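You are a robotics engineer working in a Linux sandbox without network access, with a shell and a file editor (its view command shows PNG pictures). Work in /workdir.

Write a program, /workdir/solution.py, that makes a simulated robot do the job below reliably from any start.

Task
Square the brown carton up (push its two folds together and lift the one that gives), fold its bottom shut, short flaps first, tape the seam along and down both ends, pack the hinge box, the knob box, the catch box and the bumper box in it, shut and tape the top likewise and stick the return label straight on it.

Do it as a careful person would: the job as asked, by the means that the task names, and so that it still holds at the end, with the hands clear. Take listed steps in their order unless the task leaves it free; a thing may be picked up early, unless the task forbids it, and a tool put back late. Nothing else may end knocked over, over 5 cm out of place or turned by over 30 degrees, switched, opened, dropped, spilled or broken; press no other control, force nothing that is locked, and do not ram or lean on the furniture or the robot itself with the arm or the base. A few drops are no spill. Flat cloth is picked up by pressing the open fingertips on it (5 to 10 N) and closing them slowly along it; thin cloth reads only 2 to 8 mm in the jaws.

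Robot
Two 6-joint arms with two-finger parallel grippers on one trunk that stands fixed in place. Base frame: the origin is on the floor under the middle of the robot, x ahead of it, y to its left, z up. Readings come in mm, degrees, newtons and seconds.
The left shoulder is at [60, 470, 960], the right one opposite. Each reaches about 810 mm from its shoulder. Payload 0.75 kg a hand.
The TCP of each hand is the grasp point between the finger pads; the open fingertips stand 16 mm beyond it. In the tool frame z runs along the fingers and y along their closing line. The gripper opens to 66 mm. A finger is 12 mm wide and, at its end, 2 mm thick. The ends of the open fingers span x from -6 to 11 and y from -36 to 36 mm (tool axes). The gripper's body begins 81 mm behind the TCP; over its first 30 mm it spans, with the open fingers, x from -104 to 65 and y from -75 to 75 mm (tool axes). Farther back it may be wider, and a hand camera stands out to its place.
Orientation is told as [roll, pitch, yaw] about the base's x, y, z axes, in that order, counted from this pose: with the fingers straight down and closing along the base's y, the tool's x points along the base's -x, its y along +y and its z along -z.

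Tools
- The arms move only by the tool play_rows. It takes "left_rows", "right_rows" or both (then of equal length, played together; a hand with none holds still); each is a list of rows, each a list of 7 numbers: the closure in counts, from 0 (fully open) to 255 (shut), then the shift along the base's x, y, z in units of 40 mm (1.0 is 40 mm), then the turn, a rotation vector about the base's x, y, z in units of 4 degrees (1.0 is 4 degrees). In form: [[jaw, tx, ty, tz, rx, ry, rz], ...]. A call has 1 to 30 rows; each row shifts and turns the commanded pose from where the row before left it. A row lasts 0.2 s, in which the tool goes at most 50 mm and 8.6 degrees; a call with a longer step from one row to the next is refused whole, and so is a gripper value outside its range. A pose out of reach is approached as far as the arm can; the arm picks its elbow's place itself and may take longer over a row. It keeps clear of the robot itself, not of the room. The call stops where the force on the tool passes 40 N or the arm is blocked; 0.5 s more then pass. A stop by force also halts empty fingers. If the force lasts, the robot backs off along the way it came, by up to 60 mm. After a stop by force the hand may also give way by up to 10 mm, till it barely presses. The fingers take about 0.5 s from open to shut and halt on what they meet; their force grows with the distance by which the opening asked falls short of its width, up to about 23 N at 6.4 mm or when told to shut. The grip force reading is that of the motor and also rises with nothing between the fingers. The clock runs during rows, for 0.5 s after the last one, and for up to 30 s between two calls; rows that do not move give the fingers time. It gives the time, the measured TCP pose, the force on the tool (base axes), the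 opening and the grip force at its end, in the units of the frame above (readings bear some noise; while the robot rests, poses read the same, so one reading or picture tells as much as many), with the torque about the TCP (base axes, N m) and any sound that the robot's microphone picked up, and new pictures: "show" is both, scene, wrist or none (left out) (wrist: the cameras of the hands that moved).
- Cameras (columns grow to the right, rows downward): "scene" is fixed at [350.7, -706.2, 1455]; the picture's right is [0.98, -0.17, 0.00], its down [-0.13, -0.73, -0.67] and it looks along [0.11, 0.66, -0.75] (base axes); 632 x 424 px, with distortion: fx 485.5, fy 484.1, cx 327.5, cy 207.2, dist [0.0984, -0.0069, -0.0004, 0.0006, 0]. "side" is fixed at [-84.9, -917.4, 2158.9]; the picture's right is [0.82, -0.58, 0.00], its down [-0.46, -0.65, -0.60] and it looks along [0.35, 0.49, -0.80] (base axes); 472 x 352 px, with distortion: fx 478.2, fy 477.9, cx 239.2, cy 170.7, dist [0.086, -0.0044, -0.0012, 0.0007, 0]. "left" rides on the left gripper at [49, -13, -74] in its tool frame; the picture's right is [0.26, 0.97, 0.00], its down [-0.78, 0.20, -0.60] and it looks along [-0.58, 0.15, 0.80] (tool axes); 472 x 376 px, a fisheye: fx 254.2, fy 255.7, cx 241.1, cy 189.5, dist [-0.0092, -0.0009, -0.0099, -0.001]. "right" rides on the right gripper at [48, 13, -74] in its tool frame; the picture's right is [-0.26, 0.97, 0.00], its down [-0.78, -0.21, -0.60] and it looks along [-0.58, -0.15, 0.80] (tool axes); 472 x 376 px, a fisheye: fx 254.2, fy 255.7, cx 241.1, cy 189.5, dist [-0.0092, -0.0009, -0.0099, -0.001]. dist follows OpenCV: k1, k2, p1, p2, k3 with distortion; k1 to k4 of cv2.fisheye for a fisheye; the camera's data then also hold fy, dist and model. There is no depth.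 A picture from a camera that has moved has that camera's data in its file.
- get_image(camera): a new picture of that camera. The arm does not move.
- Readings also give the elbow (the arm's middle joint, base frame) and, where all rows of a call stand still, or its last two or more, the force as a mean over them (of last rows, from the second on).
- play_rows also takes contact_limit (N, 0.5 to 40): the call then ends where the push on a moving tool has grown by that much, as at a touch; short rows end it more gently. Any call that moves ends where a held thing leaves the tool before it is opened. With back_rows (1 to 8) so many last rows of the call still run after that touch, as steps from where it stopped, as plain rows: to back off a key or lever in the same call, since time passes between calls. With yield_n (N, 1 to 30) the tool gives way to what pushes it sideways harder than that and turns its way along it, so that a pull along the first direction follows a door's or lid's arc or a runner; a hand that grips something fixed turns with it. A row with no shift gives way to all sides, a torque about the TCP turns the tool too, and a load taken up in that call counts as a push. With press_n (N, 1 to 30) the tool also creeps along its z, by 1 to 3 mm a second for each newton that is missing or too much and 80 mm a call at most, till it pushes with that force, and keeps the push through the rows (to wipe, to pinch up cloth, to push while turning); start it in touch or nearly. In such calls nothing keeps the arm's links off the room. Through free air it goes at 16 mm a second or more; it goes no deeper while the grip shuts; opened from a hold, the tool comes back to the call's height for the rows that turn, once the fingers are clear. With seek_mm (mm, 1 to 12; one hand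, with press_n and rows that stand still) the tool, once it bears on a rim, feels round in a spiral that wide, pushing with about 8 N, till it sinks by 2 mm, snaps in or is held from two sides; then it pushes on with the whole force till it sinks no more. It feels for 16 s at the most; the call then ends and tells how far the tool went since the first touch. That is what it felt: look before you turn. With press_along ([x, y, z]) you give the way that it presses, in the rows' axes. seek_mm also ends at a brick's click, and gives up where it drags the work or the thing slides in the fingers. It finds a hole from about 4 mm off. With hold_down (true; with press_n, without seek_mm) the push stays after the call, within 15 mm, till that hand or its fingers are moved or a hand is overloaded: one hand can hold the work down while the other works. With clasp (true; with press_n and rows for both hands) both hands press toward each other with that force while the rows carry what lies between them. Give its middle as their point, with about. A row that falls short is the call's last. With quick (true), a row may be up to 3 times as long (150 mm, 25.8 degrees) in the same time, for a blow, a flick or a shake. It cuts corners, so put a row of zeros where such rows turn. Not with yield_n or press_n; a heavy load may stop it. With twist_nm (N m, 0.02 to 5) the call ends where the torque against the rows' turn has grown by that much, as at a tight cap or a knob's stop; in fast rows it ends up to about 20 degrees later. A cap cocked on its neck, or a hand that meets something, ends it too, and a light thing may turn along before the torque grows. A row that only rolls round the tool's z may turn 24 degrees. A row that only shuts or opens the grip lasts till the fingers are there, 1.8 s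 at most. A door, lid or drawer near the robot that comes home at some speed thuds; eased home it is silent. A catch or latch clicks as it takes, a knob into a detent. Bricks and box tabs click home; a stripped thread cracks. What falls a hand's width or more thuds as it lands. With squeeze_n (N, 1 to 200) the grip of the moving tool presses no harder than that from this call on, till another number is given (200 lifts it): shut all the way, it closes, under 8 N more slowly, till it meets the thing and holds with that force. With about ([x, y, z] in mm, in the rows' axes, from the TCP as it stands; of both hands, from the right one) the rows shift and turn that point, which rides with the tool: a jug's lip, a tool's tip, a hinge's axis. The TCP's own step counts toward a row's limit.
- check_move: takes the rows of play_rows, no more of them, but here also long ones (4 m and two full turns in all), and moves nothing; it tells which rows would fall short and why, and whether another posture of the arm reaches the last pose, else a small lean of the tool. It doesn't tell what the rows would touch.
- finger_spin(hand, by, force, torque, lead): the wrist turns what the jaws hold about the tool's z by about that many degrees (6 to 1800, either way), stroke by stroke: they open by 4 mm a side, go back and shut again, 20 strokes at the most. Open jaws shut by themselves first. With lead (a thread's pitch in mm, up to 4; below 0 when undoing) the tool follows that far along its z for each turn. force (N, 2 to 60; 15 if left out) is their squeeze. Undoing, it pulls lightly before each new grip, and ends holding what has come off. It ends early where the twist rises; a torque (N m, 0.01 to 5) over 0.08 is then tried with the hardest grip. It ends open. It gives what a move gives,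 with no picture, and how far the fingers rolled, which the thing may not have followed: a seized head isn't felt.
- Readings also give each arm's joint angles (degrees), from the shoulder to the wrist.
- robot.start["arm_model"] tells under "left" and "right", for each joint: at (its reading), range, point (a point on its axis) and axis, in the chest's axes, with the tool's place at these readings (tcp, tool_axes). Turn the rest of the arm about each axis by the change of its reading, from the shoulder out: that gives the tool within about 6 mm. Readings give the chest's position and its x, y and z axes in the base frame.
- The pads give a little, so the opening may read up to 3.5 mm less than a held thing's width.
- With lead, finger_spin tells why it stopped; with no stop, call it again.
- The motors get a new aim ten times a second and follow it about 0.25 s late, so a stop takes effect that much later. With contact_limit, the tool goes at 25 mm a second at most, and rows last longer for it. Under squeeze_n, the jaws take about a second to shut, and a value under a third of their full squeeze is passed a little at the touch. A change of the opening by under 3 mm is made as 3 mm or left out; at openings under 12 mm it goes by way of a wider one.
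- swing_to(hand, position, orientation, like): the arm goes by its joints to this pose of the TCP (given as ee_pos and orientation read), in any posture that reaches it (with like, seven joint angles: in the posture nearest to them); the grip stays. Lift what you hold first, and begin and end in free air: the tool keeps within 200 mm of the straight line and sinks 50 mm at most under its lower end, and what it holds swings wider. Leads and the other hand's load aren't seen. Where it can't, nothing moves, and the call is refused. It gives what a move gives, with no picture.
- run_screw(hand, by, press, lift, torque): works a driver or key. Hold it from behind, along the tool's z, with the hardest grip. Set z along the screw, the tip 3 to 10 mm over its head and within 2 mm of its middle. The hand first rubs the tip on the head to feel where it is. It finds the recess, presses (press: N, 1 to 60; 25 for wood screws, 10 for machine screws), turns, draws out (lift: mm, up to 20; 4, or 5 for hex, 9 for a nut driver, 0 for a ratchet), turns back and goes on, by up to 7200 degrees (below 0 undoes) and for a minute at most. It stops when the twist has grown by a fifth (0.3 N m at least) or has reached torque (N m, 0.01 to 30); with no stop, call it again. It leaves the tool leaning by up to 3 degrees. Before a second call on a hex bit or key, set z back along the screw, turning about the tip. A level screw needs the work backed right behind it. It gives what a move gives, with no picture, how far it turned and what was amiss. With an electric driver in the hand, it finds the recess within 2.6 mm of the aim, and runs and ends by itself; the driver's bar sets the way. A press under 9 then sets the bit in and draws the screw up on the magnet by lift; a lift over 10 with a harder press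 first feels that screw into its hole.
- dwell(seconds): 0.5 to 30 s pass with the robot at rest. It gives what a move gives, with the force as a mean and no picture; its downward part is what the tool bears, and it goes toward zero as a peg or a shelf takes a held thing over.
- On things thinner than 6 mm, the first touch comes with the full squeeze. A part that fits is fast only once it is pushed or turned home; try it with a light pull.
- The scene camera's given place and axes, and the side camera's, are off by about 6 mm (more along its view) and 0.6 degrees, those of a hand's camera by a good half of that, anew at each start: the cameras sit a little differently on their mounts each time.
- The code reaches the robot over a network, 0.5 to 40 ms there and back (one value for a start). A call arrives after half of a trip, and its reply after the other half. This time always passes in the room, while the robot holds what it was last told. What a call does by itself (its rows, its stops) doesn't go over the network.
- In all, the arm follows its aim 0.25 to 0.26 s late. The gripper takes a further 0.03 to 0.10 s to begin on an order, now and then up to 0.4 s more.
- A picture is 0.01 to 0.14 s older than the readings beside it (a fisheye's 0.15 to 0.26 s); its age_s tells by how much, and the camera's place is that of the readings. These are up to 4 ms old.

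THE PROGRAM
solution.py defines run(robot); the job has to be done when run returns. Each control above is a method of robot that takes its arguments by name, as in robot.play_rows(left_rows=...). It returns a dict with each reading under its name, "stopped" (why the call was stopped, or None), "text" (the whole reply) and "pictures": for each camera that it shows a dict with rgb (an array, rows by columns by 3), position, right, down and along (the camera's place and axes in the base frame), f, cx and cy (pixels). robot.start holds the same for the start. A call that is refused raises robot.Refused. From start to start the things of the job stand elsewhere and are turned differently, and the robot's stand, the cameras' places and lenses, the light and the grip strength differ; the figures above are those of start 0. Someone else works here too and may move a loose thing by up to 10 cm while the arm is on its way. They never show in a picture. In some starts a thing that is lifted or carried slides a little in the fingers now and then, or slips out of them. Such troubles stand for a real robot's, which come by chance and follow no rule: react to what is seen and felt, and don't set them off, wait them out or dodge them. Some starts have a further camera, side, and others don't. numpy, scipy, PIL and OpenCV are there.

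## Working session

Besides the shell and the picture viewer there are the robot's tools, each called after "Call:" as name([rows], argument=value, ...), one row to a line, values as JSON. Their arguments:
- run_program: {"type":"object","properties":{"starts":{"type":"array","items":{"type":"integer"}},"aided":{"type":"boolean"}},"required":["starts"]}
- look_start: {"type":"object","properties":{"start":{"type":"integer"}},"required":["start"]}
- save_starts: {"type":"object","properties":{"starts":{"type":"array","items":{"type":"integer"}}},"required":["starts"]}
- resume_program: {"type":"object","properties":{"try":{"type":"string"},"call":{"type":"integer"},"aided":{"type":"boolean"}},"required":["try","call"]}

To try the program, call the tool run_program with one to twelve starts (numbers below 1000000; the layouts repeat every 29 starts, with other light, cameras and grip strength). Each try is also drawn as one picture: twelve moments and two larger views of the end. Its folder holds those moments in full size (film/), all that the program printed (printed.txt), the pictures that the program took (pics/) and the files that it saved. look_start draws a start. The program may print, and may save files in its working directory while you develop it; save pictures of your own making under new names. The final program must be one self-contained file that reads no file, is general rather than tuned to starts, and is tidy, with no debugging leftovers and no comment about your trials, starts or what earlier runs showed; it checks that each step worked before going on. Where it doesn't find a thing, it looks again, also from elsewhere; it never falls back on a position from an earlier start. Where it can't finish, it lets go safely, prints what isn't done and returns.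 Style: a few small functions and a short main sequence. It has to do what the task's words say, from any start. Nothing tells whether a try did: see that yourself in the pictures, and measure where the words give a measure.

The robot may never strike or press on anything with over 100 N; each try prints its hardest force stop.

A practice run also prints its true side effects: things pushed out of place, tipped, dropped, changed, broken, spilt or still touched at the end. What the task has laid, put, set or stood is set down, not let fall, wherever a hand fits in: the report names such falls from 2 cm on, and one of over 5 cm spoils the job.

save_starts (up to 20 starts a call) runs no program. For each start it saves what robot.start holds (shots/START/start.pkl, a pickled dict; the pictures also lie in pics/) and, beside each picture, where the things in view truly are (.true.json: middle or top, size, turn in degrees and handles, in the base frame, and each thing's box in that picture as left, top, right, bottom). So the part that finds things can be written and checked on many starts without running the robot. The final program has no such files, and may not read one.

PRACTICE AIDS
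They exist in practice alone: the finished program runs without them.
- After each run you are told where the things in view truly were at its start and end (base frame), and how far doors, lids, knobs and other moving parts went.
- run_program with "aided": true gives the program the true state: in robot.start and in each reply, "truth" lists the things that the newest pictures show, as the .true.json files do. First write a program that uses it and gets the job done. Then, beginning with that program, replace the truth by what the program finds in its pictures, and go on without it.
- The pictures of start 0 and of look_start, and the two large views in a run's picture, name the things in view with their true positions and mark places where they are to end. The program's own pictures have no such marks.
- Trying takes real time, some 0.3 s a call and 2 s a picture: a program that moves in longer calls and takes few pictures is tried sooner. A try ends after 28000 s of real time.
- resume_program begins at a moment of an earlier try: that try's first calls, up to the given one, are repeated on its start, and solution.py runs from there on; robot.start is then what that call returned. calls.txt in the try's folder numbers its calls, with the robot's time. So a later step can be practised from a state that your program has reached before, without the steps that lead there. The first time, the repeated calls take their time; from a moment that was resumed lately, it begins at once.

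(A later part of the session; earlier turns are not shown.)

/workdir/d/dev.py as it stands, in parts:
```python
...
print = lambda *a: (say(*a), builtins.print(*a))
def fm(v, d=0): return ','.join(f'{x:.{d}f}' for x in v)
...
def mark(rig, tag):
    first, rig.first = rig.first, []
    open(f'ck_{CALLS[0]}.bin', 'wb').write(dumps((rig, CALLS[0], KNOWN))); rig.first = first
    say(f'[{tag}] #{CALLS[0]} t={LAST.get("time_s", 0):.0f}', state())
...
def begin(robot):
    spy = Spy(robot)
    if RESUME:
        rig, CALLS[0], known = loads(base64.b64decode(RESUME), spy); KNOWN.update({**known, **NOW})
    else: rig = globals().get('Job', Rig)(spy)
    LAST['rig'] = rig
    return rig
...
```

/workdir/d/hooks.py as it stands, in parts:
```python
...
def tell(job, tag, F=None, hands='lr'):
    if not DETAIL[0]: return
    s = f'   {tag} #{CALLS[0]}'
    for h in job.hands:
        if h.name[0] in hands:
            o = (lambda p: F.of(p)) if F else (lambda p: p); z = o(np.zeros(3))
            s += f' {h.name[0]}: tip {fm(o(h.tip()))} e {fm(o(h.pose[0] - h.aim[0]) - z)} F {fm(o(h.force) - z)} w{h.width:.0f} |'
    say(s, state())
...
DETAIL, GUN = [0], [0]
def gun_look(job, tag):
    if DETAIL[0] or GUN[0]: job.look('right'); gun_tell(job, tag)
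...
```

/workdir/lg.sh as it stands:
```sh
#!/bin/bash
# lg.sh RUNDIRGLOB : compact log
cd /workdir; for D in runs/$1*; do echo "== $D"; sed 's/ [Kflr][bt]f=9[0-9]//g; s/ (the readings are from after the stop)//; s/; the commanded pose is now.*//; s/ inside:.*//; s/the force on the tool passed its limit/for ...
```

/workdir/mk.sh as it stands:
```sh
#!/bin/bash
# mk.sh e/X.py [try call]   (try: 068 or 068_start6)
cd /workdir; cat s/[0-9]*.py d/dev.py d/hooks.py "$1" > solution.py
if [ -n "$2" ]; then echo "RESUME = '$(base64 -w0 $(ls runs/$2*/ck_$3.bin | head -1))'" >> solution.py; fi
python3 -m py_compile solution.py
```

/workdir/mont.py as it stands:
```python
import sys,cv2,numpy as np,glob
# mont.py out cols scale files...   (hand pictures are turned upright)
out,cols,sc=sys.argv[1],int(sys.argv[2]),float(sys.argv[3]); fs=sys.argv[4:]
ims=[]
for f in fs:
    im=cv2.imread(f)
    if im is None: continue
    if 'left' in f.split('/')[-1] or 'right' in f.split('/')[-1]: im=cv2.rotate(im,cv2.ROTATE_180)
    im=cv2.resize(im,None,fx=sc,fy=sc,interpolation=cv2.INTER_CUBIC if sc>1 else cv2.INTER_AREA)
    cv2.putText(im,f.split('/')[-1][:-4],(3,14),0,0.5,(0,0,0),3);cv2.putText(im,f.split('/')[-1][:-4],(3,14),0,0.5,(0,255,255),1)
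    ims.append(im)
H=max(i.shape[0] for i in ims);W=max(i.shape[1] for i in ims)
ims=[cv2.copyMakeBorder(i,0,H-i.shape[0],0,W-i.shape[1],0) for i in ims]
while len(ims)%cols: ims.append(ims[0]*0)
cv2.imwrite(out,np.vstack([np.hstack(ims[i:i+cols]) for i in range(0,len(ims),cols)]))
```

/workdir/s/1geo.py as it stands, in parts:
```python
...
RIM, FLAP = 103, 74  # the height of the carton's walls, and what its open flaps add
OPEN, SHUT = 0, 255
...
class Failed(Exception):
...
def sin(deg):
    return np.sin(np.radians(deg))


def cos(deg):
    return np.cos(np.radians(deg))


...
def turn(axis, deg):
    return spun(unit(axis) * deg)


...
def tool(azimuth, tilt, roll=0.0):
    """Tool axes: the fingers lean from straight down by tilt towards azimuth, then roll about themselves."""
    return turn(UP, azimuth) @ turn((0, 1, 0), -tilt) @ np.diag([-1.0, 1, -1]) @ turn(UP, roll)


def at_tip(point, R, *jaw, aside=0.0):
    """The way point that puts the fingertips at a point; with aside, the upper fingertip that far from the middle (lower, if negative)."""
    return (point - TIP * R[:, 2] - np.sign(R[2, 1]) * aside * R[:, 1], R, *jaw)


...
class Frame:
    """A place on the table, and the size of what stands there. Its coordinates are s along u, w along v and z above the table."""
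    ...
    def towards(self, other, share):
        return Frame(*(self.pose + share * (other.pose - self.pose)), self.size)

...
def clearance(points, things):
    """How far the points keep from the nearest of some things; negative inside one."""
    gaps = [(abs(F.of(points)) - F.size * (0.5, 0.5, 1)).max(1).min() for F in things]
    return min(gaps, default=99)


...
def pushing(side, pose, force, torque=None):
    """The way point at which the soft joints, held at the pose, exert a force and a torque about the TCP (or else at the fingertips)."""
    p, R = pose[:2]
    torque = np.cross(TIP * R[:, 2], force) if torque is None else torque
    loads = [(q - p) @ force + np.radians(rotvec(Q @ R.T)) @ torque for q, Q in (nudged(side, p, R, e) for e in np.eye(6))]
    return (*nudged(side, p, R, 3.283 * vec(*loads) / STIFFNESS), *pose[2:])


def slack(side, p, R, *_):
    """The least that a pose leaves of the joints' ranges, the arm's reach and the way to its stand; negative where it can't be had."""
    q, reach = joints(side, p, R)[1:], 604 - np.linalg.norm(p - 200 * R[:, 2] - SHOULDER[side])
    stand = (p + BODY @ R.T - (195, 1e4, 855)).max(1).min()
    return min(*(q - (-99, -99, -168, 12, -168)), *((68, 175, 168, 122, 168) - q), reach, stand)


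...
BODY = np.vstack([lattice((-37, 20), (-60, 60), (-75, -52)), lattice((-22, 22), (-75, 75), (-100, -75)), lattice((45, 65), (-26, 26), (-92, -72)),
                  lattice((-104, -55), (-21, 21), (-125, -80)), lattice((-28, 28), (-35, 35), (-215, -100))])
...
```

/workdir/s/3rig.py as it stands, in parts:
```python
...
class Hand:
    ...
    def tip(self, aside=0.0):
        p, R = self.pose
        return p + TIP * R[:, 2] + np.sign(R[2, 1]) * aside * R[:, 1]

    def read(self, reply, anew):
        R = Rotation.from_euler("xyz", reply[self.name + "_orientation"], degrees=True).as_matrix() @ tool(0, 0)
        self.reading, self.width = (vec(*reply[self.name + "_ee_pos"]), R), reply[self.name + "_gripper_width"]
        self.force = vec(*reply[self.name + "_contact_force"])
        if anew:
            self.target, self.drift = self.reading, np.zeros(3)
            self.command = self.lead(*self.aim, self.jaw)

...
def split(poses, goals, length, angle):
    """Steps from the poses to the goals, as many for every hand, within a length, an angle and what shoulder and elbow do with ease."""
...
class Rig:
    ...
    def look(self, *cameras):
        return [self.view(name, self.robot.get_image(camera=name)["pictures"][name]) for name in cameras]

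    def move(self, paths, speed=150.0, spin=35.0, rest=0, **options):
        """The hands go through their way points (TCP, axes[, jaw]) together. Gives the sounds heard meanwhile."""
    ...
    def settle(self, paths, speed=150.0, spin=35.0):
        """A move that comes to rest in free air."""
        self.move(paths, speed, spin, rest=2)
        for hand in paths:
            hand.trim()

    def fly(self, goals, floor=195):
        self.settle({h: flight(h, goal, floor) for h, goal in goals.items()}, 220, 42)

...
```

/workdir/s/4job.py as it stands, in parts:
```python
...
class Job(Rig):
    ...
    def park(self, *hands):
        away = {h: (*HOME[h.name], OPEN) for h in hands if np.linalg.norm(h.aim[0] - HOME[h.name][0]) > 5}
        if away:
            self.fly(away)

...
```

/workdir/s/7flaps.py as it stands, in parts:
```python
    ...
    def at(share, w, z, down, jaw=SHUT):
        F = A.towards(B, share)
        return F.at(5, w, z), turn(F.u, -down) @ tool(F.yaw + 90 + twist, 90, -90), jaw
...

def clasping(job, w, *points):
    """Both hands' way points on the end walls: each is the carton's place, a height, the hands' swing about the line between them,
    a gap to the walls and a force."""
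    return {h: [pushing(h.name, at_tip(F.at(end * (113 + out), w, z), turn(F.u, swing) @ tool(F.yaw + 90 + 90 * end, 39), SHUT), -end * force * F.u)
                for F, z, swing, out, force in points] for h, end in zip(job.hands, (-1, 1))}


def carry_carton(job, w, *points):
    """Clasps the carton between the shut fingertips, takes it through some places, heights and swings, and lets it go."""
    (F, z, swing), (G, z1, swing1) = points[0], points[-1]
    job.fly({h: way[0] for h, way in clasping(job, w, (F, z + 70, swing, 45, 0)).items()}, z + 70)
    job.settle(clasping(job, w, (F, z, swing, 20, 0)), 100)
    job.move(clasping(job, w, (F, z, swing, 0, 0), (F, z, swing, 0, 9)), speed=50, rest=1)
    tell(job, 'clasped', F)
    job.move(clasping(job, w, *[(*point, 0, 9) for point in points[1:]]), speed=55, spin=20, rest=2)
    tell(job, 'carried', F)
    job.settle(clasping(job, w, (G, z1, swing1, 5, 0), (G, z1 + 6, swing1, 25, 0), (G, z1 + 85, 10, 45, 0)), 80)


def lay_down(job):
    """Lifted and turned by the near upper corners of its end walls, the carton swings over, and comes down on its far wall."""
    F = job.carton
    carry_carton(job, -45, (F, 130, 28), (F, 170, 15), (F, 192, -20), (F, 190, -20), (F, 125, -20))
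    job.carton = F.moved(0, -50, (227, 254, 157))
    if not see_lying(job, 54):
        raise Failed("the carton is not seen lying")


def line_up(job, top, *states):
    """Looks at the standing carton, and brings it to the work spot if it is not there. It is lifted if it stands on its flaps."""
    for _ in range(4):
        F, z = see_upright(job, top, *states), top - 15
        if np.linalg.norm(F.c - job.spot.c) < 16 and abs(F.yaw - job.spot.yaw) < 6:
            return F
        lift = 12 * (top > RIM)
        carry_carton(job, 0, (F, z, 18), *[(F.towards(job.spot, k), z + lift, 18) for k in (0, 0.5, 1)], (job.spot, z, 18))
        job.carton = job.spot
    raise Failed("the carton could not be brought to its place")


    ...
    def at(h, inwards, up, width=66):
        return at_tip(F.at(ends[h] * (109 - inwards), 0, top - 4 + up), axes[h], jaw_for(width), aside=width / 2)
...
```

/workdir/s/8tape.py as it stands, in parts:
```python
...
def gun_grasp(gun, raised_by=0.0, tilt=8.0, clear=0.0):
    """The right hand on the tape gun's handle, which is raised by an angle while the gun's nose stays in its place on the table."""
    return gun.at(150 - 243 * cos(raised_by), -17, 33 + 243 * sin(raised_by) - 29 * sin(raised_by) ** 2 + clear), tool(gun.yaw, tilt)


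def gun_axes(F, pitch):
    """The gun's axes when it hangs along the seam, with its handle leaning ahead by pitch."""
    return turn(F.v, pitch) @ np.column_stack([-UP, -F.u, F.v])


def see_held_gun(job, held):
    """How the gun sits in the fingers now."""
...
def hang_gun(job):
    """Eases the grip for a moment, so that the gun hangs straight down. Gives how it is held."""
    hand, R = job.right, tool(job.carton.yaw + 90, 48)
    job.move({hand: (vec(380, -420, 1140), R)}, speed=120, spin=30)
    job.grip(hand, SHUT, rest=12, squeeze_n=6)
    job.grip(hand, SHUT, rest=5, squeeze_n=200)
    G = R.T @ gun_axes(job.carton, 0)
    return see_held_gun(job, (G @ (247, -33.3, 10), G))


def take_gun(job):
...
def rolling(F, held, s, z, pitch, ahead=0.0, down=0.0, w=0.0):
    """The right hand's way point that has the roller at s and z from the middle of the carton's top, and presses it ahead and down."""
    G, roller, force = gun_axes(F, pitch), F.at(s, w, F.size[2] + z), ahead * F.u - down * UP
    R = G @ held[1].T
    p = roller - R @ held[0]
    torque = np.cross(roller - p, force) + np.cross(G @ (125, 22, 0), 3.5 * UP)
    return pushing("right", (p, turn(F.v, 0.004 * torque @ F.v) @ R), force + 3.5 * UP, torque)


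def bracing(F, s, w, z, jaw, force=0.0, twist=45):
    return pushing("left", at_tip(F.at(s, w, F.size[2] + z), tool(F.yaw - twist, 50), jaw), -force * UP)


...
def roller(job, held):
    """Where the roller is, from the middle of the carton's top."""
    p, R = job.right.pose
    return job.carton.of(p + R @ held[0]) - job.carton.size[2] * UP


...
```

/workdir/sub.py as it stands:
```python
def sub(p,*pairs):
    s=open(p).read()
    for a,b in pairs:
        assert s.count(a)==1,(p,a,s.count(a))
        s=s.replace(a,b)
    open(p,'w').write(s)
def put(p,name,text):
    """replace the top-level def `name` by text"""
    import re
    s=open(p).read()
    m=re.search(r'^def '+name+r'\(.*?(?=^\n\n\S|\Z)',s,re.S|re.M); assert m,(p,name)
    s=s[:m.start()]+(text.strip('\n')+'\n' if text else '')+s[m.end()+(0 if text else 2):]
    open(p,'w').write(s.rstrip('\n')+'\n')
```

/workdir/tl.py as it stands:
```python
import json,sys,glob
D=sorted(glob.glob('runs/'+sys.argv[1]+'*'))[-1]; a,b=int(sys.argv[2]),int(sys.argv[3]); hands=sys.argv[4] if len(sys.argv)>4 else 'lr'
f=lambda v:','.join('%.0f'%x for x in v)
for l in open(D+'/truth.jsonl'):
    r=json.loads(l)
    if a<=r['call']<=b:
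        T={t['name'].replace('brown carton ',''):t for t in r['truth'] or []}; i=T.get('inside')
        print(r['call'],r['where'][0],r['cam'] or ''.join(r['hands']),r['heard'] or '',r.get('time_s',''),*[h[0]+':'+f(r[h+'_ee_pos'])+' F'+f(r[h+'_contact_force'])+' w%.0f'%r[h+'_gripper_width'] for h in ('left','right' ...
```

```bash
cd /workdir; W=220 ./lg.sh 104
```

```text
== runs/104_start2
45 40 0 0 5 n -0.54,0.71,0.45 slack [31, 35] clear 14
      -113,-50,144 121,-45,146  lw=87 carton:325,-140,882 y-46 t94
45 55 0 0 5 n -0.41,0.71,0.58 slack [12, 41] clear 14
      -112,-48,145 119,-45,146  lw=87 carton:326,-137,886 y-46 t97
60 30 0 0 5 n -0.75,0.50,0.43 slack [36, 43] clear 13
      -113,-51,144 122,-43,147  lw=87 carton:327,-140,881 y-44 t90
60 50 0 0 5 n -0.56,0.50,0.66 slack [21, 39] clear 16
      -112,-48,143 119,-43,147  lw=87 carton:326,-139,885 y-43 t97
70 35 0 0 5 n -0.77,0.34,0.54 slack [29, 39] clear 17
      -112,-51,146 120,-44,148  lw=87 carton:327,-141,881 y-42 t94
90 28 0 0 5 n -0.88,0.00,0.47 slack [22, 34] clear 20
      -112,-48,144 119,-44,147  lw=87 carton:325,-141,866 y-43 t90
90 39 0 40 5 n -0.60,0.50,0.63 slack [11, 30] clear 24
      -112,-49,146 119,-42,146  lw=87 carton:324,-142,887 y-42 t97
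90 39 0 -40 5 n -0.60,-0.50,0.63 slack [11, 4] clear 24
      -112,-50,146 120,-44,146  lw=87 carton:323,-144,882 y-42 t95
90 39 0 -70 5 n -0.27,-0.73,0.63 slack [11, -1] clear 23
  #274 !! hands (99, 0) slack (-5, 'r', 6)
  #277 !! hands (99, 0) slack (0, 'r', 0)
  #278 !! hands (99, 0) slack (0, 'r', 0)
      -112,-47,145 118,-44,146  lw=87 carton:322,-143,886 y-42 t97
  #280 !! hands (99, 0) slack (0, 'r', 0)
  #281 !! hands (99, 0) slack (-3, 'r', 2)
60 40 0 -30 5 n -0.82,0.10,0.56 slack [36, 26] clear 14
  #282 !! hands (99, 0) slack (-5, 'r', 0)
      -111,-49,145 120,-43,147  lw=87 carton:323,-144,866 y-43 t90
60 40 0 30 5 n -0.32,0.76,0.56 slack [36, 42] clear 15
      -111,-49,146 119,-42,146  lw=87 carton:322,-145,888 y-42 t98
90 65 0 0 5 n -0.42,0.00,0.91 slack [-6, 18] clear 45
60 40 -20 0 5 n -0.66,0.50,0.56 slack [18, 34] clear 20
      -113,-49,143 119,-43,146  lw=87 carton:322,-144,887 y-41 t97
```

```bash
cd /workdir; cat > t_cl3.py <<'E'
import glob
exec(''.join(open(f).read() for f in sorted(glob.glob('s/[0-9]*.py'))))
res=[]
Fs=[Frame(x,y,yaw) for x,y,yaw in ((380,-75,-50),(360,-60,-40),(400,-100,-60),(360,-100,-50),(410,-60,-50),(395,-145,-50),(400,-190,-50))]
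for az in (45,55,65,75,90):
  for tilt in (35,40,45,50,55):
    for roll in (0,15,30,45):
      sl=[];cl=99
      for end,side in ((-1,'left'),(1,'right')):
        s=[]
        for F in Fs:
          R=tool(F.yaw+90+az*end,tilt,roll*end)
          for z,w in ((88,0),(162,0),(250,0),(130,-45),(195,-45)):
            s.append(slack(side,*at_tip(F.at(end*113,w,z),R)))
          p=at_tip(F.at(end*113,0,88),R)[0]
          cl=min(cl,clearance(p+BODY@R.T,[Frame(*F.pose,(227,157,180))]))
        sl.append(min(s))
      n=-F.u@R
      if n[1]>0.55: res.append((min(min(sl),cl+10),az,tilt,roll,np.round(n,2),np.round(sl),round(cl)))
for r in sorted(res,key=lambda r:-r[0])[:14]: print(r)
E
python3 t_cl3.py
```

```text
(np.float64(2.2237228053620353), 90, 35, 45, array([-0.58,  0.58,  0.57]), array([ 2., 15.]), -4)
(np.float64(2.095652247650193), 75, 35, 30, array([-0.56,  0.62,  0.55]), array([ 5., 24.]), -8)
(np.float64(1.56981882617643), 75, 35, 45, array([-0.38,  0.74,  0.55]), array([ 7., 24.]), -8)
(np.float64(-1.3783450103612722), 75, 40, 45, array([-0.34,  0.71,  0.62]), array([-1., 23.]), -5)
(np.float64(-2.036776836348622), 65, 35, 30, array([-0.43,  0.74,  0.52]), array([ 5., 28.]), -12)
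(np.float64(-2.46102498580467), 65, 40, 45, array([-0.19,  0.79,  0.58]), array([-2., 28.]), -9)
(np.float64(-2.634147322011387), 65, 35, 45, array([-0.23,  0.82,  0.52]), array([ 3., 28.]), -13)
(np.float64(-3.207283948876011), 65, 35, 15, array([-0.61,  0.6 ,  0.52]), array([ 5., 28.]), -13)
(np.float64(-4.1279038811721875), 55, 40, 30, array([-0.26,  0.81,  0.53]), array([-4., 31.]), -14)
(np.float64(-4.1279038811721875), 65, 40, 30, array([-0.39,  0.71,  0.58]), array([-4., 28.]), -9)
(np.float64(-4.1279038811721875), 75, 40, 30, array([-0.51,  0.59,  0.62]), array([-4., 23.]), -6)
(np.float64(-4.271131510407713), 55, 40, 15, array([-0.46,  0.72,  0.53]), array([-4., 31.]), -14)
(np.float64(-4.271131510407713), 65, 40, 15, array([-0.56,  0.59,  0.58]), array([-4., 28.]), -11)
(np.float64(-5.810233413656647), 55, 40, 45, array([-0.04,  0.85,  0.53]), array([-6., 31.]), -15)
```

```bash
cd /workdir; cat > t_cl3.py <<'E'
import glob
exec(''.join(open(f).read() for f in sorted(glob.glob('s/[0-9]*.py'))))
res=[]
Fs=[Frame(x,y,yaw) for x,y,yaw in ((380,-75,-50),(360,-60,-40),(400,-100,-60),(360,-100,-50),(410,-60,-50),(395,-145,-50),(400,-190,-50))]
for az,tilt,roll in ((90,39,0),(90,42,50),(80,42,40),(75,42,35),(70,42,25),(70,45,30),(60,45,15),(55,47,0),(75,42,65),(80,42,75)):
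      out=''
      for end,side in ((-1,'left'),(1,'right')):
        s=[];cl=[]
        for i,F in enumerate(Fs):
          R=tool(F.yaw+90+az*end,tilt,roll*end)
          s.append(min(slack(side,*at_tip(F.at(end*113,w,z),R)) for z,w in (((88,0),(162,0),(230,0)) if i<5 else ((88,0),(160,0)))))
        p=at_tip(F.at(end*113,0,88),R)[0]
        cl=[round(clearance(p+BODY@R.T,[Frame(*F.pose,(227,157,h))])) for h in (150,165,180)]
        F=Fs[0]; R=tool(F.yaw+90+az*end,tilt,roll*end)
        sw=[round(slack(side,*at_tip(F.at(end*113,-45,z),turn(F.u,a)@R))) for z,a in ((130,0),(192,-20),(125,-20))]
        out+=f' {side[0]} {np.round(s).astype(int)} {sw}'
      print(az,tilt,roll,np.round(-F.u@R,2),cl,out)
E
python3 t_cl3.py
```

```text
90 39 0 [-0.78 -0.    0.63] [14, 14, 14]  l [ 0  0 -3  3 -3  7 13] [9, 6, -3] r [23 17 29 28 16 25 26] [35, 16, 23]
90 42 50 [-0.48  0.57  0.67] [16, 8, 0]  l [-1 -3 -8  0 -5  4  9] [6, 2, -7] r [22 16 28 27 15 23 24] [34, 16, 23]
80 42 40 [-0.45  0.6   0.66] [12, 7, -3]  l [ 8 -6 -3 -5  5 13 18] [16, 7, -4] r [26 21 32 31 20 28 28] [38, 24, 28]
75 42 35 [-0.44  0.62  0.65] [10, 4, -4]  l [ 6 -7  2 -7  9 16 19] [20, 11, 1] r [29 23 34 33 23 30 30] [40, 29, 31]
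70 42 25 [-0.49  0.61  0.63] [7, -1, -7]  l [ 6 -8  6 -6 14 14 18] [25, 15, 6] r [31 25 36 35 25 32 32] [42, 33, 33]
70 45 30 [-0.4   0.63  0.66] [9, 1, -3]  l [  0 -14   6  -9  15  11  14] [25, 13, 5] r [30 25 35 34 24 31 31] [41, 33, 33]
60 45 15 [-0.46  0.64  0.61] [1, -4, -9]  l [  0 -14  16 -12  19   7  10] [28, 24, 16] r [34 29 38 38 29 34 35] [45, 42, 38]
55 47 0 [-0.56  0.57  0.6 ] [-2, -8, -15]  l [ -6 -15  21 -15  17   2   7] [27, 29, 21] r [35 30 35 39 30 36 36] [43, 46, 40]
75 42 65 [-0.07  0.76  0.65] [11, 4, -2]  l [  5 -11   2  -2   7  15  19] [17, 11, 1] r [29 23 34 33 23 30 30] [40, 29, 31]
80 42 75 [-0.02  0.75  0.66] [15, 9, -1]  l [ -3 -12  -3  -2  -1  13  18] [12, 7, -4] r [26 21 32 31 20 28 28] [38, 24, 28]
```

```bash
cd /workdir; python3 - <<'E'
from sub import *
put('s/7flaps.py','clasping','''def clasping(job, w, *points):
    """Both hands' way points on the end walls: each is the carton's place, a height, a gap to the walls and a force.
    The fingers are rolled, as only their flanks have a hold on card."""
    return {h: [pushing(h.name, at_tip(F.at(end * (113 + out), w, z), tool(F.yaw + 90 + 75 * end, 41, 35 * end), SHUT), -end * force * F.u)
                for F, z, out, force in points] for h, end in zip(job.hands, (-1, 1))}
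''')
put('s/7flaps.py','carry_carton','''def carry_carton(job, w, *points):
    """Clasps the carton between the shut fingertips, takes it through some places and heights, and lets it go."""
    (F, z), (G, z1) = points[0], points[-1]
    job.fly({h: way[0] for h, way in clasping(job, w, (F, z + 70, 45, 0)).items()}, z + 70)
    job.settle(clasping(job, w, (F, z, 22, 0)), 100)
    job.move(clasping(job, w, (F, z, 0, 0), (F, z, 0, 7)), speed=50, rest=1)
    tell(job, 'clasped', F)
    for point in points[1:]:
        job.move(clasping(job, w, (*point, 0, 7)), speed=60, spin=20, rest=3)
        tell(job, 'carried', F)
        if np.linalg.norm(job.left.tip() - job.right.tip()) < 215:
            raise Failed("the carton has slipped from between the hands")
    job.settle(clasping(job, w, (G, z1, 5, 0), (G, z1 + 6, 25, 0), (G, z1 + 85, 45, 0)), 80)
''')
sub('s/7flaps.py',('Lifted and turned by the near','Lifted by the near'),('(F, 130, 28), (F, 170, 15), (F, 192, -20), (F, 190, -20), (F, 125, -20))','(F, 130), (F, 195), (F, 123))'),
 ('carry_carton(job, 0, (F, z, 18), *[(F.towards(job.spot, k), z + lift, 18) for k in (0, 0.5, 1)], (job.spot, z, 18))','carry_carton(job, 0, (F, z), *[(F.towards(job.spot, k), z + lift) for k in (0, 0.5, 1)], (job.spot, z))'))
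E
for s in 0 1 4 5; do echo start $s; grep -m1 -A12 '^\[take_gun' runs/101_start$s/log.txt | grep ' rd ' | cut -c1-130; done
```

```text
start 0
   -126,-48,-12,6  rd -82,5,-23 #150 tr -127,2,-41 p-9 s-1 y-2 h 197,5,156 F 2,-6,-8 w25
   -126,-48,-12,8  rd -63,6,-14 #152 tr -127,-19,-44 p-7 s-6 y-7 h 213,27,138 F -0,-5,-7 w27
   -126,-48,-12,10  rd -44,6,-8 #154 tr -126,-34,-52 p-6 s-8 y-10 h 223,49,126 F -1,-4,-6 w30
start 1
   -126,-48,-12,6 rip rd -87,4,-27 #172 tr -125,4,-43 p-11 s0 y-2 h 203,9,157 F 2,-4,-9 w24
   -126,-34,-12,8 rip rd -78,5,-8 #174 tr -124,-1,-27 p-10 s-1 y-3 h 206,17,152 F 1,-6,-9 w25
   -126,-18,-12,8 rip rd -77,5,9 #176 tr -125,-4,-11 p-10 s-2 y-3 h 208,19,150 F 2,-6,-10 w25
   -124,14,-5,0  rd -116,0,18 #178 tr -124,-6,14 p-5 s-2 y-1 h 207,-25,154 F -8,9,1 w22
   -100,23,2  rd -102,-1,25 #180 tr -109,-7,21 p3 s-2 y-1 h 208,-25,155 F -6,8,-0 w22
   -100,15,5,1,9 rip rd -100,-5,17 #182 tr -106,-11,13 p6 s-2 y1 h 209,-26,156 F -4,5,8 w22
   -74,15,6,1,10 rip rd -69,-6,17 #184 tr -78,-10,13 p7 s-2 y-1 h 207,-23,158 F -3,4,8 w22
   90,15,10,1,10 ripripriprip rd 99,-7,17 #188 tr 90,-13,13 p9 s-1 y-0 h 206,-24,160 F -1,-1,4 w22
   144,-8,50  rd 141,1,2 #190 tr 132,-5,-0 p51 s-1 y-1 h 208,-29,164 F -5,-4,-5 w22
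   138,-17,83  rd 137,1,-9 #192 tr 128,-1,-13 p83 s-0 y-1 h 208,-37,168 F -6,-4,-2 w22
   139,-25,83  rd 138,1,-12 #194 tr 129,-2,-17 p83 s-1 y-1 h 207,-37,167 F -3,-2,-2 w22
start 4
   -126,-48,-12,6 rip rd -89,4,-24 #169 tr -126,4,-39 p-9 s-0 y-1 h 190,1,166 F -1,-2,-6 w24
   -126,-34,-12,8 rip rd -78,4,-7 #171 tr -126,-4,-27 p-8 s-2 y-3 h 196,14,159 F 1,-5,-8 w25
   -126,-19,-12,8 rip rd -74,6,11 #173 tr -127,-7,-11 p-8 s-3 y-4 h 198,18,155 F 1,-6,-8 w26
   -124,14,-5,0  rd -115,1,20 #175 tr -122,-6,15 p-5 s-2 y-0 h 195,-32,161 F -3,4,-4 w22
   -100,23,2  rd -99,1,29 #177 tr -104,-8,25 p3 s-2 y-1 h 196,-34,160 F -5,6,-2 w22
   -101,17,2  rd -100,1,24 #179 tr -105,-7,21 p3 s-2 y-1 h 194,-35,160 F -4,7,-0 w22
   -100,15,5,1,9 rip rd -97,-7,17 #181 tr -103,-15,13 p6 s-3 y0 h 195,-33,161 F -4,6,6 w22
   -74,15,6,1,10 rip rd -67,-7,17 #183 tr -72,-15,13 p6 s-3 y0 h 196,-34,161 F -3,5,8 w22
   90,15,10,1,10 ripripsnaprip rd 99,-4,18 #187 tr 94,-12,13 p9 s-2 y1 h 195,-34,163 F -1,-4,2 w22
start 5
   -126,-48,-12,6 rip rd -91,3,-21 #274 tr -126,-1,-33 p-10 s0 y-0 h 191,-0,170 F 2,-6,-9 w24
   -126,-34,-12,8  rd -79,4,-2 #276 tr -125,-11,-21 p-10 s-2 y-1 h 199,12,162 F 2,-6,-9 w25
   -126,-24,-12,8  rd -77,4,9 #278 tr -126,-14,-11 p-9 s-3 y-2 h 200,16,159 F 2,-7,-9 w25
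   -124,14,-5,0  rd -114,1,26 #280 tr -123,-12,23 p-4 s-2 y2 h 197,-28,164 F -8,8,2 w22
   -100,23,2  rd -100,2,33 #282 tr -108,-12,31 p3 s-2 y2 h 198,-29,164 F -6,8,2 w22
   -100,13,2  rd -101,-0,22 #284 tr -107,-17,20 p3 s-3 y0 h 199,-30,162 F -6,8,2 w22
   -100,15,5,1,9  rd -96,-8,16 #286 tr -103,-24,15 p6 s-4 y0 h 199,-30,162 F -4,6,5 w22
   -74,15,6,1,10  rd -65,-9,17 #288 tr -71,-24,14 p6 s-4 y0 h 199,-31,163 F -4,6,5 w22
   90,15,10,1,10 snap rd 113,-8,17 #292 tr 110,-22,14 p7 s-4 y2 h 201,-31,161 F 0,-1,-2 w22
```

```bash
cd /workdir; grep -n -A14 '^def lying_gun' s/2see.py; grep -n -B1 -A3 '^HANDLE' s/*.py; python3 tl.py 101_start0 130 156 r | cut -c1-150; ls runs/101_start0/pics | sed -n '1,400p' | grep png | tr '\n' ' ' | cut -c900-1800; ls runs/101_start0/ck*
```

```text
234:def lying_gun(x, y, yaw):
235-    return Frame(x, y, yaw).at(141.5, -51, 30) + np.vstack([HANDLE, HUB]) @ turn(UP, yaw).T
s/2see.py-228-SECTION = [(25.8, -15), (40.8, -15), (44.3, -11.5), (44.3, 11.5), (40.8, 15), (25.8, 15), (22.3, 11.5), (22.3, -11.5)]
s/2see.py:229:HANDLE = np.array([[(x0, *a), (x0, *b), (x1, *b), (x1, *a)] for a, b in zip(SECTION, SECTION[1:] + SECTION[:1])
s/2see.py-230-                   for x0, x1 in ((-296.5, -240), (-240, -166.5))])
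s/2see.py-231-HUB = np.array([[(38 * cos(a + b) - 107, 38 * sin(a + b) + 59.5, 24) for b in (0, 30, 180, 210)] for a in range(0, 180, 30)])
s/2see.py-232-
130 hover:2 r  259.6 r:488,-523,906 F2,-1,2 w66 in 398,-80,911 y-48
131 hover:3 right   in 398,-80,911 y-48
132 take_gun:4 r  262.3 r:507,-512,824 F1,-0,2 w66 in 398,-80,911 y-48
133 take_gun:5 r  263.7 r:506,-511,775 F2,-1,2 w66 in 398,-80,911 y-48
134 take_gun:6 r  265.4 r:506,-511,773 F2,-1,6 w22 in 398,-80,911 y-48
135 take_gun:11 r  268.8 r:506,-513,1065 F2,-0,-6 w22 in 398,-80,911 y-48
136 hang_gun:3 r  270.9 r:377,-425,1130 F4,0,-2 w21 in 398,-80,911 y-48
137 hang_gun:4 r  274.1 r:377,-425,1130 F5,-1,-1 w22 in 398,-80,911 y-48
138 hang_gun:5 r  275.8 r:377,-425,1130 F3,-1,-3 w22 in 398,-80,911 y-48
139 see_held_gun:2 right   in 398,-80,911 y-48
140 tape:5 l  278.9 r:377,-424,1130 F2,-1,-2 w22 in 398,-80,911 y-48
141 tape:6 left   in 398,-80,911 y-48
142 tape:6 scene   in 398,-80,911 y-48
143 tape:6 side   in 398,-80,911 y-48
144 lay_tape:3 l  283.1 r:377,-424,1129 F2,-2,-3 w22 in 398,-80,911 y-48
145 lay_tape:4 l  285.7 r:376,-424,1129 F3,-0,-3 w22 in 398,-79,911 y-48
146 lay_tape:7 r  292.3 r:237,86,1098 F1,8,-1 w22 in 398,-79,911 y-48
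147 lay_tape:7 r  293.0 r:237,86,1098 F1,7,-2 w22 in 398,-79,911 y-48
148 see_held_gun:2 right   in 398,-79,911 y-48
149 roll:2 r  295.5 r:260,69,1118 F-3,-5,-8 w25 in 398,-79,911 y-48
150 gun_look:1 right   in 398,-79,911 y-48
151 roll:2 r  298.4 r:267,66,1121 F-4,-3,-7 w27 in 398,-79,911 y-48
152 gun_look:1 right   in 398,-79,911 y-48
153 roll:2 r  301.7 r:272,62,1118 F-4,-2,-6 w30 in 398,-79,911 y-48
154 gun_look:1 right   in 398,-79,911 y-48
155 leave_carton:4 r  306.6 r:218,-115,1217 F2,6,-1 w22 in 398,-79,911 y-48
156 leave_carton:5 l  308.3 r:218,-116,1217 F2,4,-1 w22 in 398,-80,911 y-48
ight.png 215_right.png 217_left.png 218_scene.png 219_side.png 224_right.png 226_right.png 228_right.png 231_right.png 237_right.png 249_left.png 250_right.png 251_scene.png 252_side.png 255_right.png 264_right.png 266_left.png 267_scene.png 268_side.png 273_right.png 275_right.png 277_right.png 279_right.png 286_right.png 
runs/101_start0/ck_0.bin
runs/101_start0/ck_101.bin
runs/101_start0/ck_114.bin
runs/101_start0/ck_123.bin
runs/101_start0/ck_139.bin
runs/101_start0/ck_14.bin
runs/101_start0/ck_154.bin
runs/101_start0/ck_164.bin
runs/101_start0/ck_185.bin
runs/101_start0/ck_200.bin
runs/101_start0/ck_210.bin
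runs/101_start0/ck_231.bin
runs/101_start0/ck_246.bin
runs/101_start0/ck_25.bin
runs/101_start0/ck_256.bin
runs/101_start0/ck_32.bin
runs/101_start0/ck_42.bin
runs/101_start0/ck_64.bin
runs/101_start0/ck_78.bin
runs/101_start0/ck_83.bin
runs/101_start0/ck_96.bin
```

```bash
cd /workdir; D=runs/101_start0/pics; ls $D | grep png | awk -F_ '$1>160 && $1<200' | tr '\n' ' '; python3 - <<'E'
import cv2,glob
D='/workdir/runs/101_start0/pics/'
fs=sorted(glob.glob(D+'*_right.png')); fs=[f for f in fs if 160<int(f.split('/')[-1][:3])<195]
print(fs)
E
```

```text
165_right.png 167_left.png 168_scene.png 169_side.png 174_right.png 177_right.png 179_right.png 181_right.png 188_right.png ['/workdir/runs/101_start0/pics/165_right.png', '/workdir/runs/101_start0/pics/174_right.png', '/workdir/runs/101_start0/pics/177_right.png', '/workdir/runs/101_start0/pics/179_right.png', '/workdir/runs/101_start0/pics/181_right.png', '/workdir/runs/101_start0/pics/188_right.png']
```

```bash
cd /workdir; D=runs/101_start0/pics; python3 mont.py v/a.png 3 1.1 $D/174_right.png $D/177_right.png $D/181_right.png $D/167_left.png $(ls runs/101_start0/film/*.png | sed -n '5,6p')
```

```text
(no output)
```

View /workdir/v/a.png

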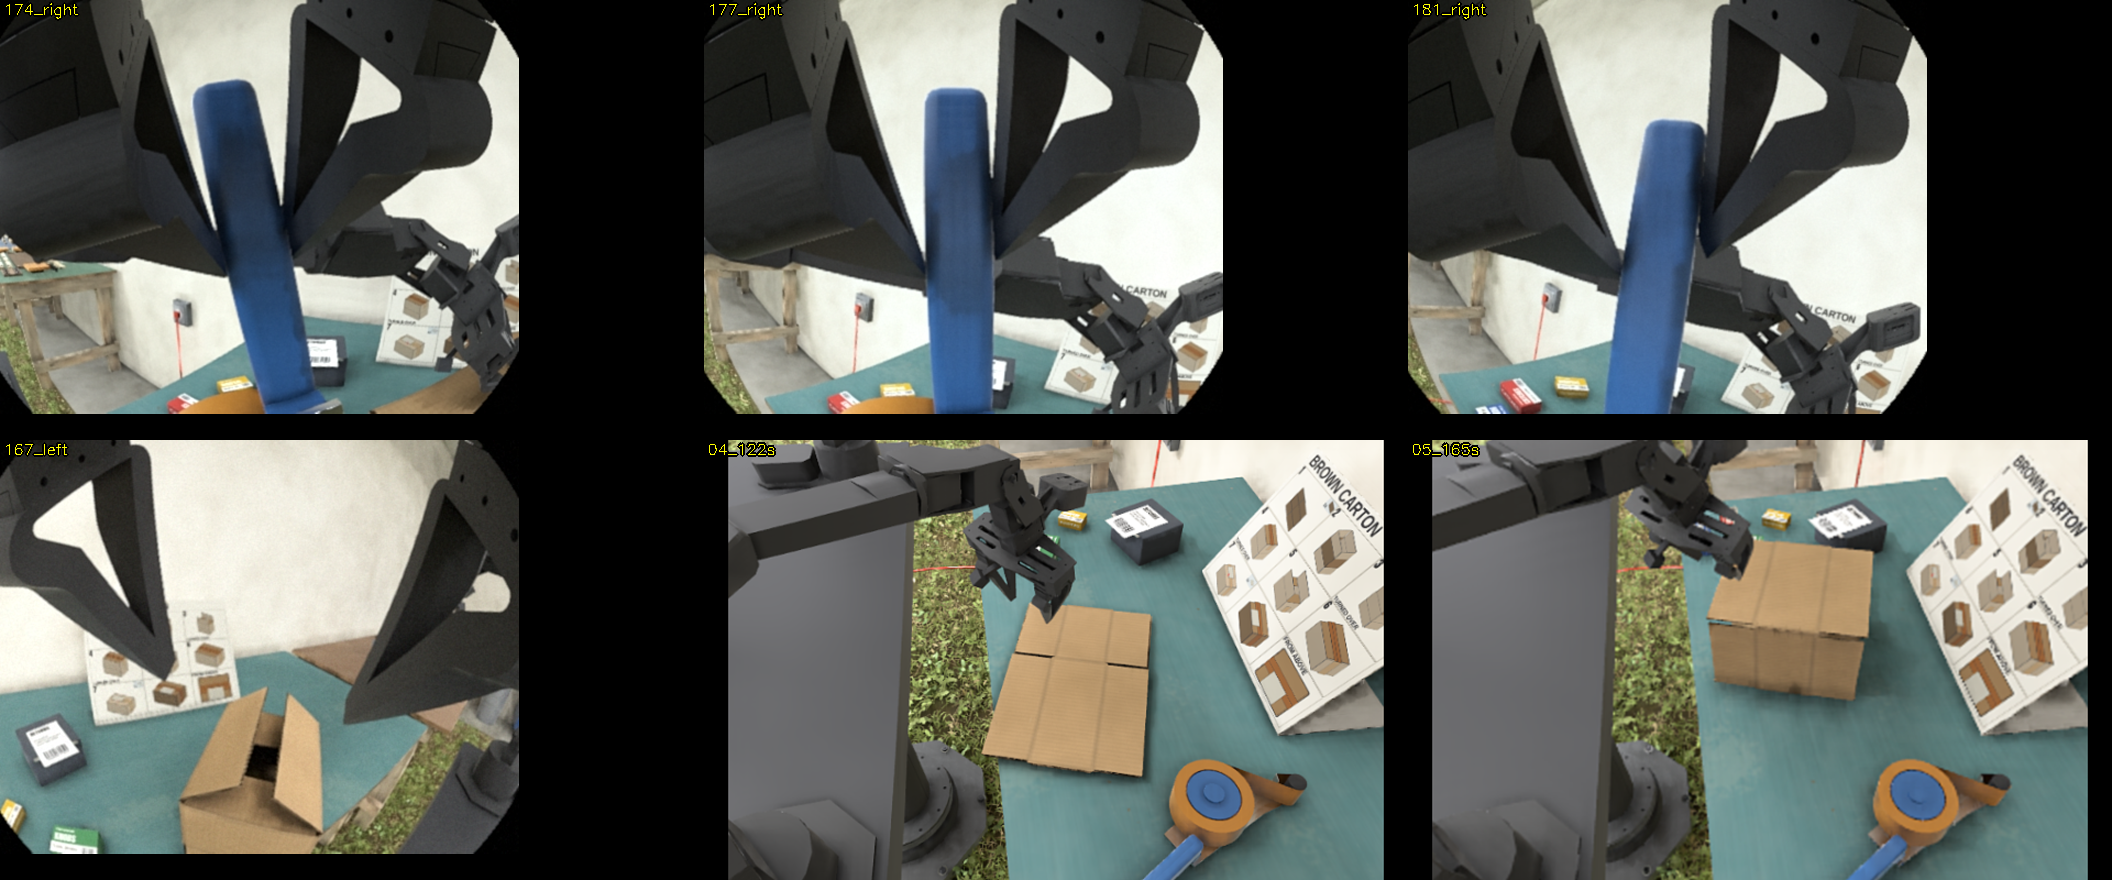

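```bash
cd /workdir; cat > t_g4.py <<'E'
import glob
exec(''.join(open(f).read() for f in sorted(glob.glob('s/[0-9]*.py'))))
for L,tilt,deep in ((247,48,10),(215,48,-2),(215,40,-2),(205,48,-2),(205,42,-2),(205,55,-2),(215,34,-2)):
  out=''
  for top in (177,103):
    for pitch in (-12,-22,-30):
      m=[]
      for pose in ((380,-75,-50),(392,-65,-45),(392,-65,-55),(368,-85,-45),(368,-65,-55),(410,-100,-50)):
        F=Frame(*pose,(227,157,top)); R=tool(F.yaw+90,tilt); G=R.T@gun_axes(F,0); held=(G@(L,-33.3,deep),G)
        m.append(min(slack('right',*rolling(F,held,*p)) for p in ((-145,-58,pitch),(-126,-60,pitch,6),(-126,-10,pitch,6),(-124,24,-5))))
      out+=f' p{pitch}:{m[0]:.0f}/{min(m):.0f}'
    m=[]
    for pose in ((380,-75,-50),(392,-65,-45),(392,-65,-55),(368,-85,-45),(368,-65,-55),(410,-100,-50)):
        F=Frame(*pose,(227,157,top)); R=tool(F.yaw+90,tilt); G=R.T@gun_axes(F,0); held=(G@(L,-33.3,deep),G)
        m.append([slack('right',*rolling(F,held,*p)) for p in ((0,15,8,1,10),(140,5,20),(144,-8,50),(138,-17,83),(126,-60,83,-10),(160,-35,60),(190,30,20))])
    out+=f' rest {np.min(m,0).astype(int)} |'
  print(L,tilt,out)
E
python3 t_g4.py
```

```text
247 48  p-12:28/-3 p-22:2/-32 p-30:-16/-53 rest [40 40 35  5  3 21 42] | p-12:40/31 p-22:28/-2 p-30:10/-28 rest [25 29 33 -2 -7 18 38] |
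215 48  p-12:40/10 p-22:17/-16 p-30:-0/-36 rest [34 35 36 10  7 24 43] | p-12:38/30 p-22:28/10 p-30:18/-14 rest [20 23 33  2 -2 19 32] |
215 40  p-12:16/-14 p-22:-8/-41 p-30:-26/-61 rest [46 46 30  0  0 17 29] | p-12:35/18 p-22:21/-14 p-30:-1/-38 rest [ 32  34  28  -8 -12  13  43] |
205 48  p-12:41/16 p-22:24/-10 p-30:7/-29 rest [32 33 37 12  9 26 41] | p-12:38/30 p-22:28/16 p-30:18/-8 rest [18 22 34  3 -1 20 31] |
205 42  p-12:29/-2 p-22:5/-28 p-30:-13/-48 rest [41 41 33  6  3 21 43] | p-12:36/27 p-22:25/-2 p-30:11/-25 rest [27 30 30 -1 -6 16 38] |
205 55  p-12:43/35 p-22:34/12 p-30:25/-7 rest [21 23 42 17 13 30 32] | p-12:35/29 p-22:30/21 p-30:22/10 rest [ 7 13 37  9  3 24 23] |
215 34  p-12:-3/-33 p-22:-27/-60 p-30:-45/-80 rest [ 51  42  12 -13 -12  -2   9] | p-12:31/-0 p-22:2/-32 p-30:-20/-56 rest [ 41  43  24 -16 -19   7  44] |
```

```bash
cd /workdir; python3 - <<'E'
from sub import *
sub('s/8tape.py',('gun.at(150 - 243 * cos(raised_by), -17, 33 + 243 * sin(raised_by)','gun.at(150 - 207 * cos(raised_by), -17, 25 + 207 * sin(raised_by)'),
 ('(G @ (247, -33.3, 10), G)','(G @ (211, -33.3, 2), G)'),('G @ (125, 22, 0)','G @ (90, 22, 0)'))
E
cat > e/tk.py <<'E'
def run(robot):
    job = begin(robot); GUN[0] = 1; F, (left, right) = job.carton, job.hands
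    job.park(left); held = take_gun(job)
    job.fly({left: bracing(F, 60, 0, 70, OPEN, 0, 30)}, F.size[2] + 60)
    job.move({left: [bracing(F, 60, 0, 30, OPEN, 3, 35), bracing(F, 60, 0, 5, OPEN, 12)]}, speed=60)
    high = RIM + FLAP - F.size[2]
    round_the_end = [(-60, high + 10, 0, 0, 0, -190), (-165, high, -5, 0, 0, -130), (-160, high - 20, -10), (-145, -20, -12), (-145, -58, -12)]
    job.settle({right: [rolling(F, held, *point) for point in round_the_end]}, 130, 25)
    held = see_held_gun(job, held); gun_look(job, 'free ' + fm(roller(job, held))); mark(job, 'wall'); job.held = held; mark(job, 'wall')
    for f in (1, 2, 3, 4, 5, 6, 7):
        roll(job, held, (-126, -62, -12, 0.5), (-126, -62, -12, f))
        if roll(job, held, (-126, -40, -12, f)): break
    job.look('scene', 'side')
E
./mk.sh e/tk.py 101_start0 123
```

```text
(no output)
```

Call:
resume_program(try="101_start0", call=123, aided=true)

```text
start 0: the program ran to its end; ended at 310 s after 47 calls; force stops 0; side effects: return carton back bottom is still touched; return carton front bottom is still touched; return gun is still touched; picture: runs/105_start0/film.png
truly, at the start (base frame, mm): brown carton middle [426.0, -142.0, 742.0], turned -74.0 degrees; hinge box middle [485.0, 105.0, 755.0], turned 172.0 degrees; brown carton inside top [384.0, -154.0, 818.0], turned -74.0 degrees; knob box middle [460.0, 200.0, 760.0], turned -112.0 degrees; catch box middle [572.0, -20.0, 754.0], turned 88.0 degrees; bumper box middle [546.0, 325.0, 752.0], turned -33.0 degrees; return label middle [665.0, 201.0, 815.0], turned -70.0 degrees; brown carton left bottom flap middle [335.0, -132.0, 748.0], turned to 0.0 degrees (shut 90.0, open 0.0); brown carton front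 bottom flap middle [341.0, -167.0, 742.0], turned to 0.0 degrees (shut 90.0, open 0.0); brown carton left wall middle [417.0, -108.0, 748.0], turned to 2.0 degrees (shut 90.0, open 0.0); brown carton left top flap middle [498.0, -84.0, 748.0], turned to 0.0 degrees (shut 90.0, open 0.0); label feeder middle [689.0, 210.0, 777.0], turned -70.0 degrees; brown carton front top flap middle [512.0, -117.0, 742.0], turned to 0.0 degrees (shut 90.0, open 0.0); brown carton back bottom flap middle [383.0, -310.0, 751.0], turned to 0.0 degrees (shut 90.0, open 0.0); brown carton back wall middle [468.0, -286.0, 751.0], turned to 178.0 degrees (shut 90.0, open 0.0); brown carton right bottom flap middle [396.0, -343.0, 744.0], turned to -0.0 degrees (shut 90.0, open 0.0)
truly, at the end (base frame, mm): brown carton middle [339.0, -133.0, 866.0], turned -48.0 degrees; hinge box middle [358.0, 277.0, 755.0], turned -90.0 degrees; brown carton inside top [396.0, -82.0, 911.0], turned -48.0 degrees; knob box middle [460.0, 200.0, 760.0], turned -112.0 degrees; catch box middle [433.0, 339.0, 754.0], turned 90.0 degrees; bumper box middle [546.0, 325.0, 752.0], turned -33.0 degrees; return label middle [665.0, 201.0, 815.0], turned -70.0 degrees; brown carton right bottom flap middle [449.0, -138.0, 909.0], turned to 96.1 degrees (shut 90.0, open 0.0); brown carton back bottom flap middle [429.0, -61.0, 917.0], turned to 90.5 degrees (shut 90.0, open 0.0); blue tape gun middle [309.0, 103.0, 1101.0], turned 63.0 degrees; brown carton front bottom flap middle [367.0, -108.0, 917.0], turned to 90.4 degrees (shut 90.0, open 0.0); brown carton right wall middle [473.0, -167.0, 866.0], turned to 87.4 degrees (shut 90.0, open 0.0); brown carton back wall middle [457.0, -35.0, 866.0], turned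 to 92.6 degrees (shut 90.0, open 0.0); brown carton left bottom flap middle [347.0, -31.0, 909.0], turned to 95.8 degrees (shut 90.0, open 0.0); brown carton right top flap middle [473.0, -167.0, 781.0], turned to -0.0 degrees (shut 90.0, open 0.0); brown carton back top flap middle [458.0, -34.0, 778.0], turned to -1.9 degrees (shut 90.0, open 0.0)
truly, parts that move: brown carton left bottom flap turns from 90 (shut) to 0 (open) degrees: 0 at the start, 0 to 158 on the way, 95.8 at the end; brown carton front bottom flap turns from 90 (shut) to 0 (open) degrees: 0 at the start, -0.2 to 90.6 on the way, 90.4 at the end; brown carton left wall turns from 90 (shut) to 0 (open) degrees: 2 at the start, 2 to 135 on the way, 87.4 at the end; brown carton left top flap turns from 90 (shut) to 0 (open) degrees: 0 at the start, 0 to 0 on the way, -0 at the end; brown carton front top flap turns from 90 (shut) to 0 (open) degrees: 0 at the start, 0 to 4.1 on the way, 1.2 at the end; brown carton back bottom flap turns from 90 (shut) to 0 (open) degrees: 0 at the start, -9.5 to 90.7 on the way, 90.5 at the end; brown carton back wall turns from 90 (shut) to 0 (open) degrees: 178 at the start, 45 to 178 on the way, 92.6 at the end; brown carton right bottom flap turns from 90 (shut) to 0 (open) degrees: -0 at the start, -0 to 158.6 on the way, 96.1 at the end
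```

```bash
cd /workdir; W=220 ./lg.sh 105
```

```text
== runs/105_start0
   held 0.0,0.2,0.0,-0.5 0.20/24 155,-35,143
[take_gun] #134 t=271  Kbf=53 fbf=53 lw=88 carton:341,-131,866 y-48 t90
  #137 run:7 {'the left forearm leant on something, up to 11 N': ''}
  #138 run:7 {'the left forearm leant on something, up to 5 N': ''}
   held 0.5,-0.1,-0.1,-1.5 0.02/2 155,-41,142
   free -143,4,-45 #140 tr -192,178,264 p174 s58 y166 h -189,-41,61 F -5,5,2 w22
[wall] #140 t=285  rw=87 carton:340,-133,866 y-48 t90
[wall] #140 t=285  rw=87 carton:340,-133,866 y-48 t90
  #141 roll:2 {'the left forearm leant on something, up to 5 N': ''}
   -126,-62,-12,1  rd -120,3,-61 #142 tr -186,165,261 p170 s52 y166 h -192,-40,38 F -4,5,0 w22
   -126,-40,-12,1  rd -116,2,-43 #144 tr -184,179,260 p168 s57 y160 h -188,-42,57 F -0,-1,-6 w22
   -126,-62,-12,2  rd -115,6,-55 #146 tr -183,169,264 p170 s53 y163 h -191,-43,43 F 3,-6,-2 w22
   -126,-40,-12,2  rd -105,3,-38 #148 tr -183,179,266 p167 s56 y158 h -189,-42,55 F 3,-3,-7 w22
  #149 roll:2 {'the left forearm leant on something, up to 4 N': ''}
   -126,-62,-12,3  rd -102,7,-52 #150 tr -184,164,269 p168 s49 y161 h -192,-44,34 F 4,-7,-2 w22
   -126,-40,-12,3  rd -93,5,-34 #152 tr -184,176,271 p164 s53 y158 h -190,-42,48 F 2,-3,-7 w22
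   -126,-62,-12,4  rd -93,8,-50 #154 tr -185,163,272 p166 s48 y161 h -192,-44,31 F 4,-7,-2 w22
   -126,-40,-12,4  rd -82,7,-28 #156 tr -179,177,276 p164 s52 y154 h -189,-43,47 F 4,-5,-7 w22
  #157 roll:2 {'the left forearm leant on something, up to 4 N': ''}
   -126,-62,-12,5  rd -82,10,-46 #158 tr -187,160,278 p163 s45 y162 h -192,-43,21 F 3,-4,-2 w22
   -126,-40,-12,5  rd -71,9,-27 #160 tr -183,172,281 p161 s48 y155 h -191,-42,34 F 2,-4,-7 w22
   -126,-62,-12,6  rd -75,9,-42 #162 tr -197,159,277 p160 s44 y160 h -193,-42,18 F 4,-6,-2 w22
   -126,-40,-12,6  rd -57,10,-24 #164 tr -186,168,287 p158 s45 y156 h -193,-40,22 F 3,-3,-7 w22
   -126,-62,-12,7  rd -66,8,-39 #166 tr -203,155,278 p156 s42 y159 h -193,-41,14 F 4,-6,-4 w22
   -126,-40,-12,7  rd -49,12,-20 #168 tr -188,163,293 p156 s42 y156 h -192,-41,14 F 1,-2,-6 w22
```

```bash
cd /workdir; python3 tl.py 105 124 136 r | cut -c1-120; python3 mont.py v/a.png 4 0.75 $(ls P/*right.png | head -3) $(ls runs/105_start0/film/*.png | sed -n '1,5p')
```

```text
124 park:3 l  250.4 r:362,-110,1021 F0,-1,-3 w0 in 398,-80,911 y-48
125 hover:2 r  254.6 r:518,-506,901 F1,1,3 w66 in 398,-80,911 y-48
126 hover:3 right   in 398,-80,911 y-48
127 take_gun:4 r  257.5 r:538,-493,814 F-1,1,2 w66 in 398,-80,911 y-48
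128 take_gun:5 r  258.8 r:538,-492,769 F2,0,2 w66 in 398,-80,911 y-48
129 take_gun:6 r  260.5 r:538,-492,767 F0,0,5 w22 in 398,-80,911 y-48
130 take_gun:11 r  263.9 r:541,-495,1058 F3,0,-7 w22 in 398,-80,911 y-48
131 hang_gun:3 r  266.2 r:379,-425,1130 F5,-2,-1 w22 in 398,-80,911 y-48
132 hang_gun:4 r  269.4 r:378,-426,1129 F4,-1,-1 w22 in 398,-80,911 y-48
133 hang_gun:5 r  271.1 r:378,-426,1129 F3,-1,-4 w22 in 398,-80,911 y-48
134 see_held_gun:2 right   in 398,-80,911 y-48
135 run:3 l  275.2 r:378,-426,1129 F2,-1,-3 w22 in 398,-80,911 y-48
136 run:4 l  277.8 r:378,-426,1129 F2,0,-5 w22 in 398,-79,911 y-48
```

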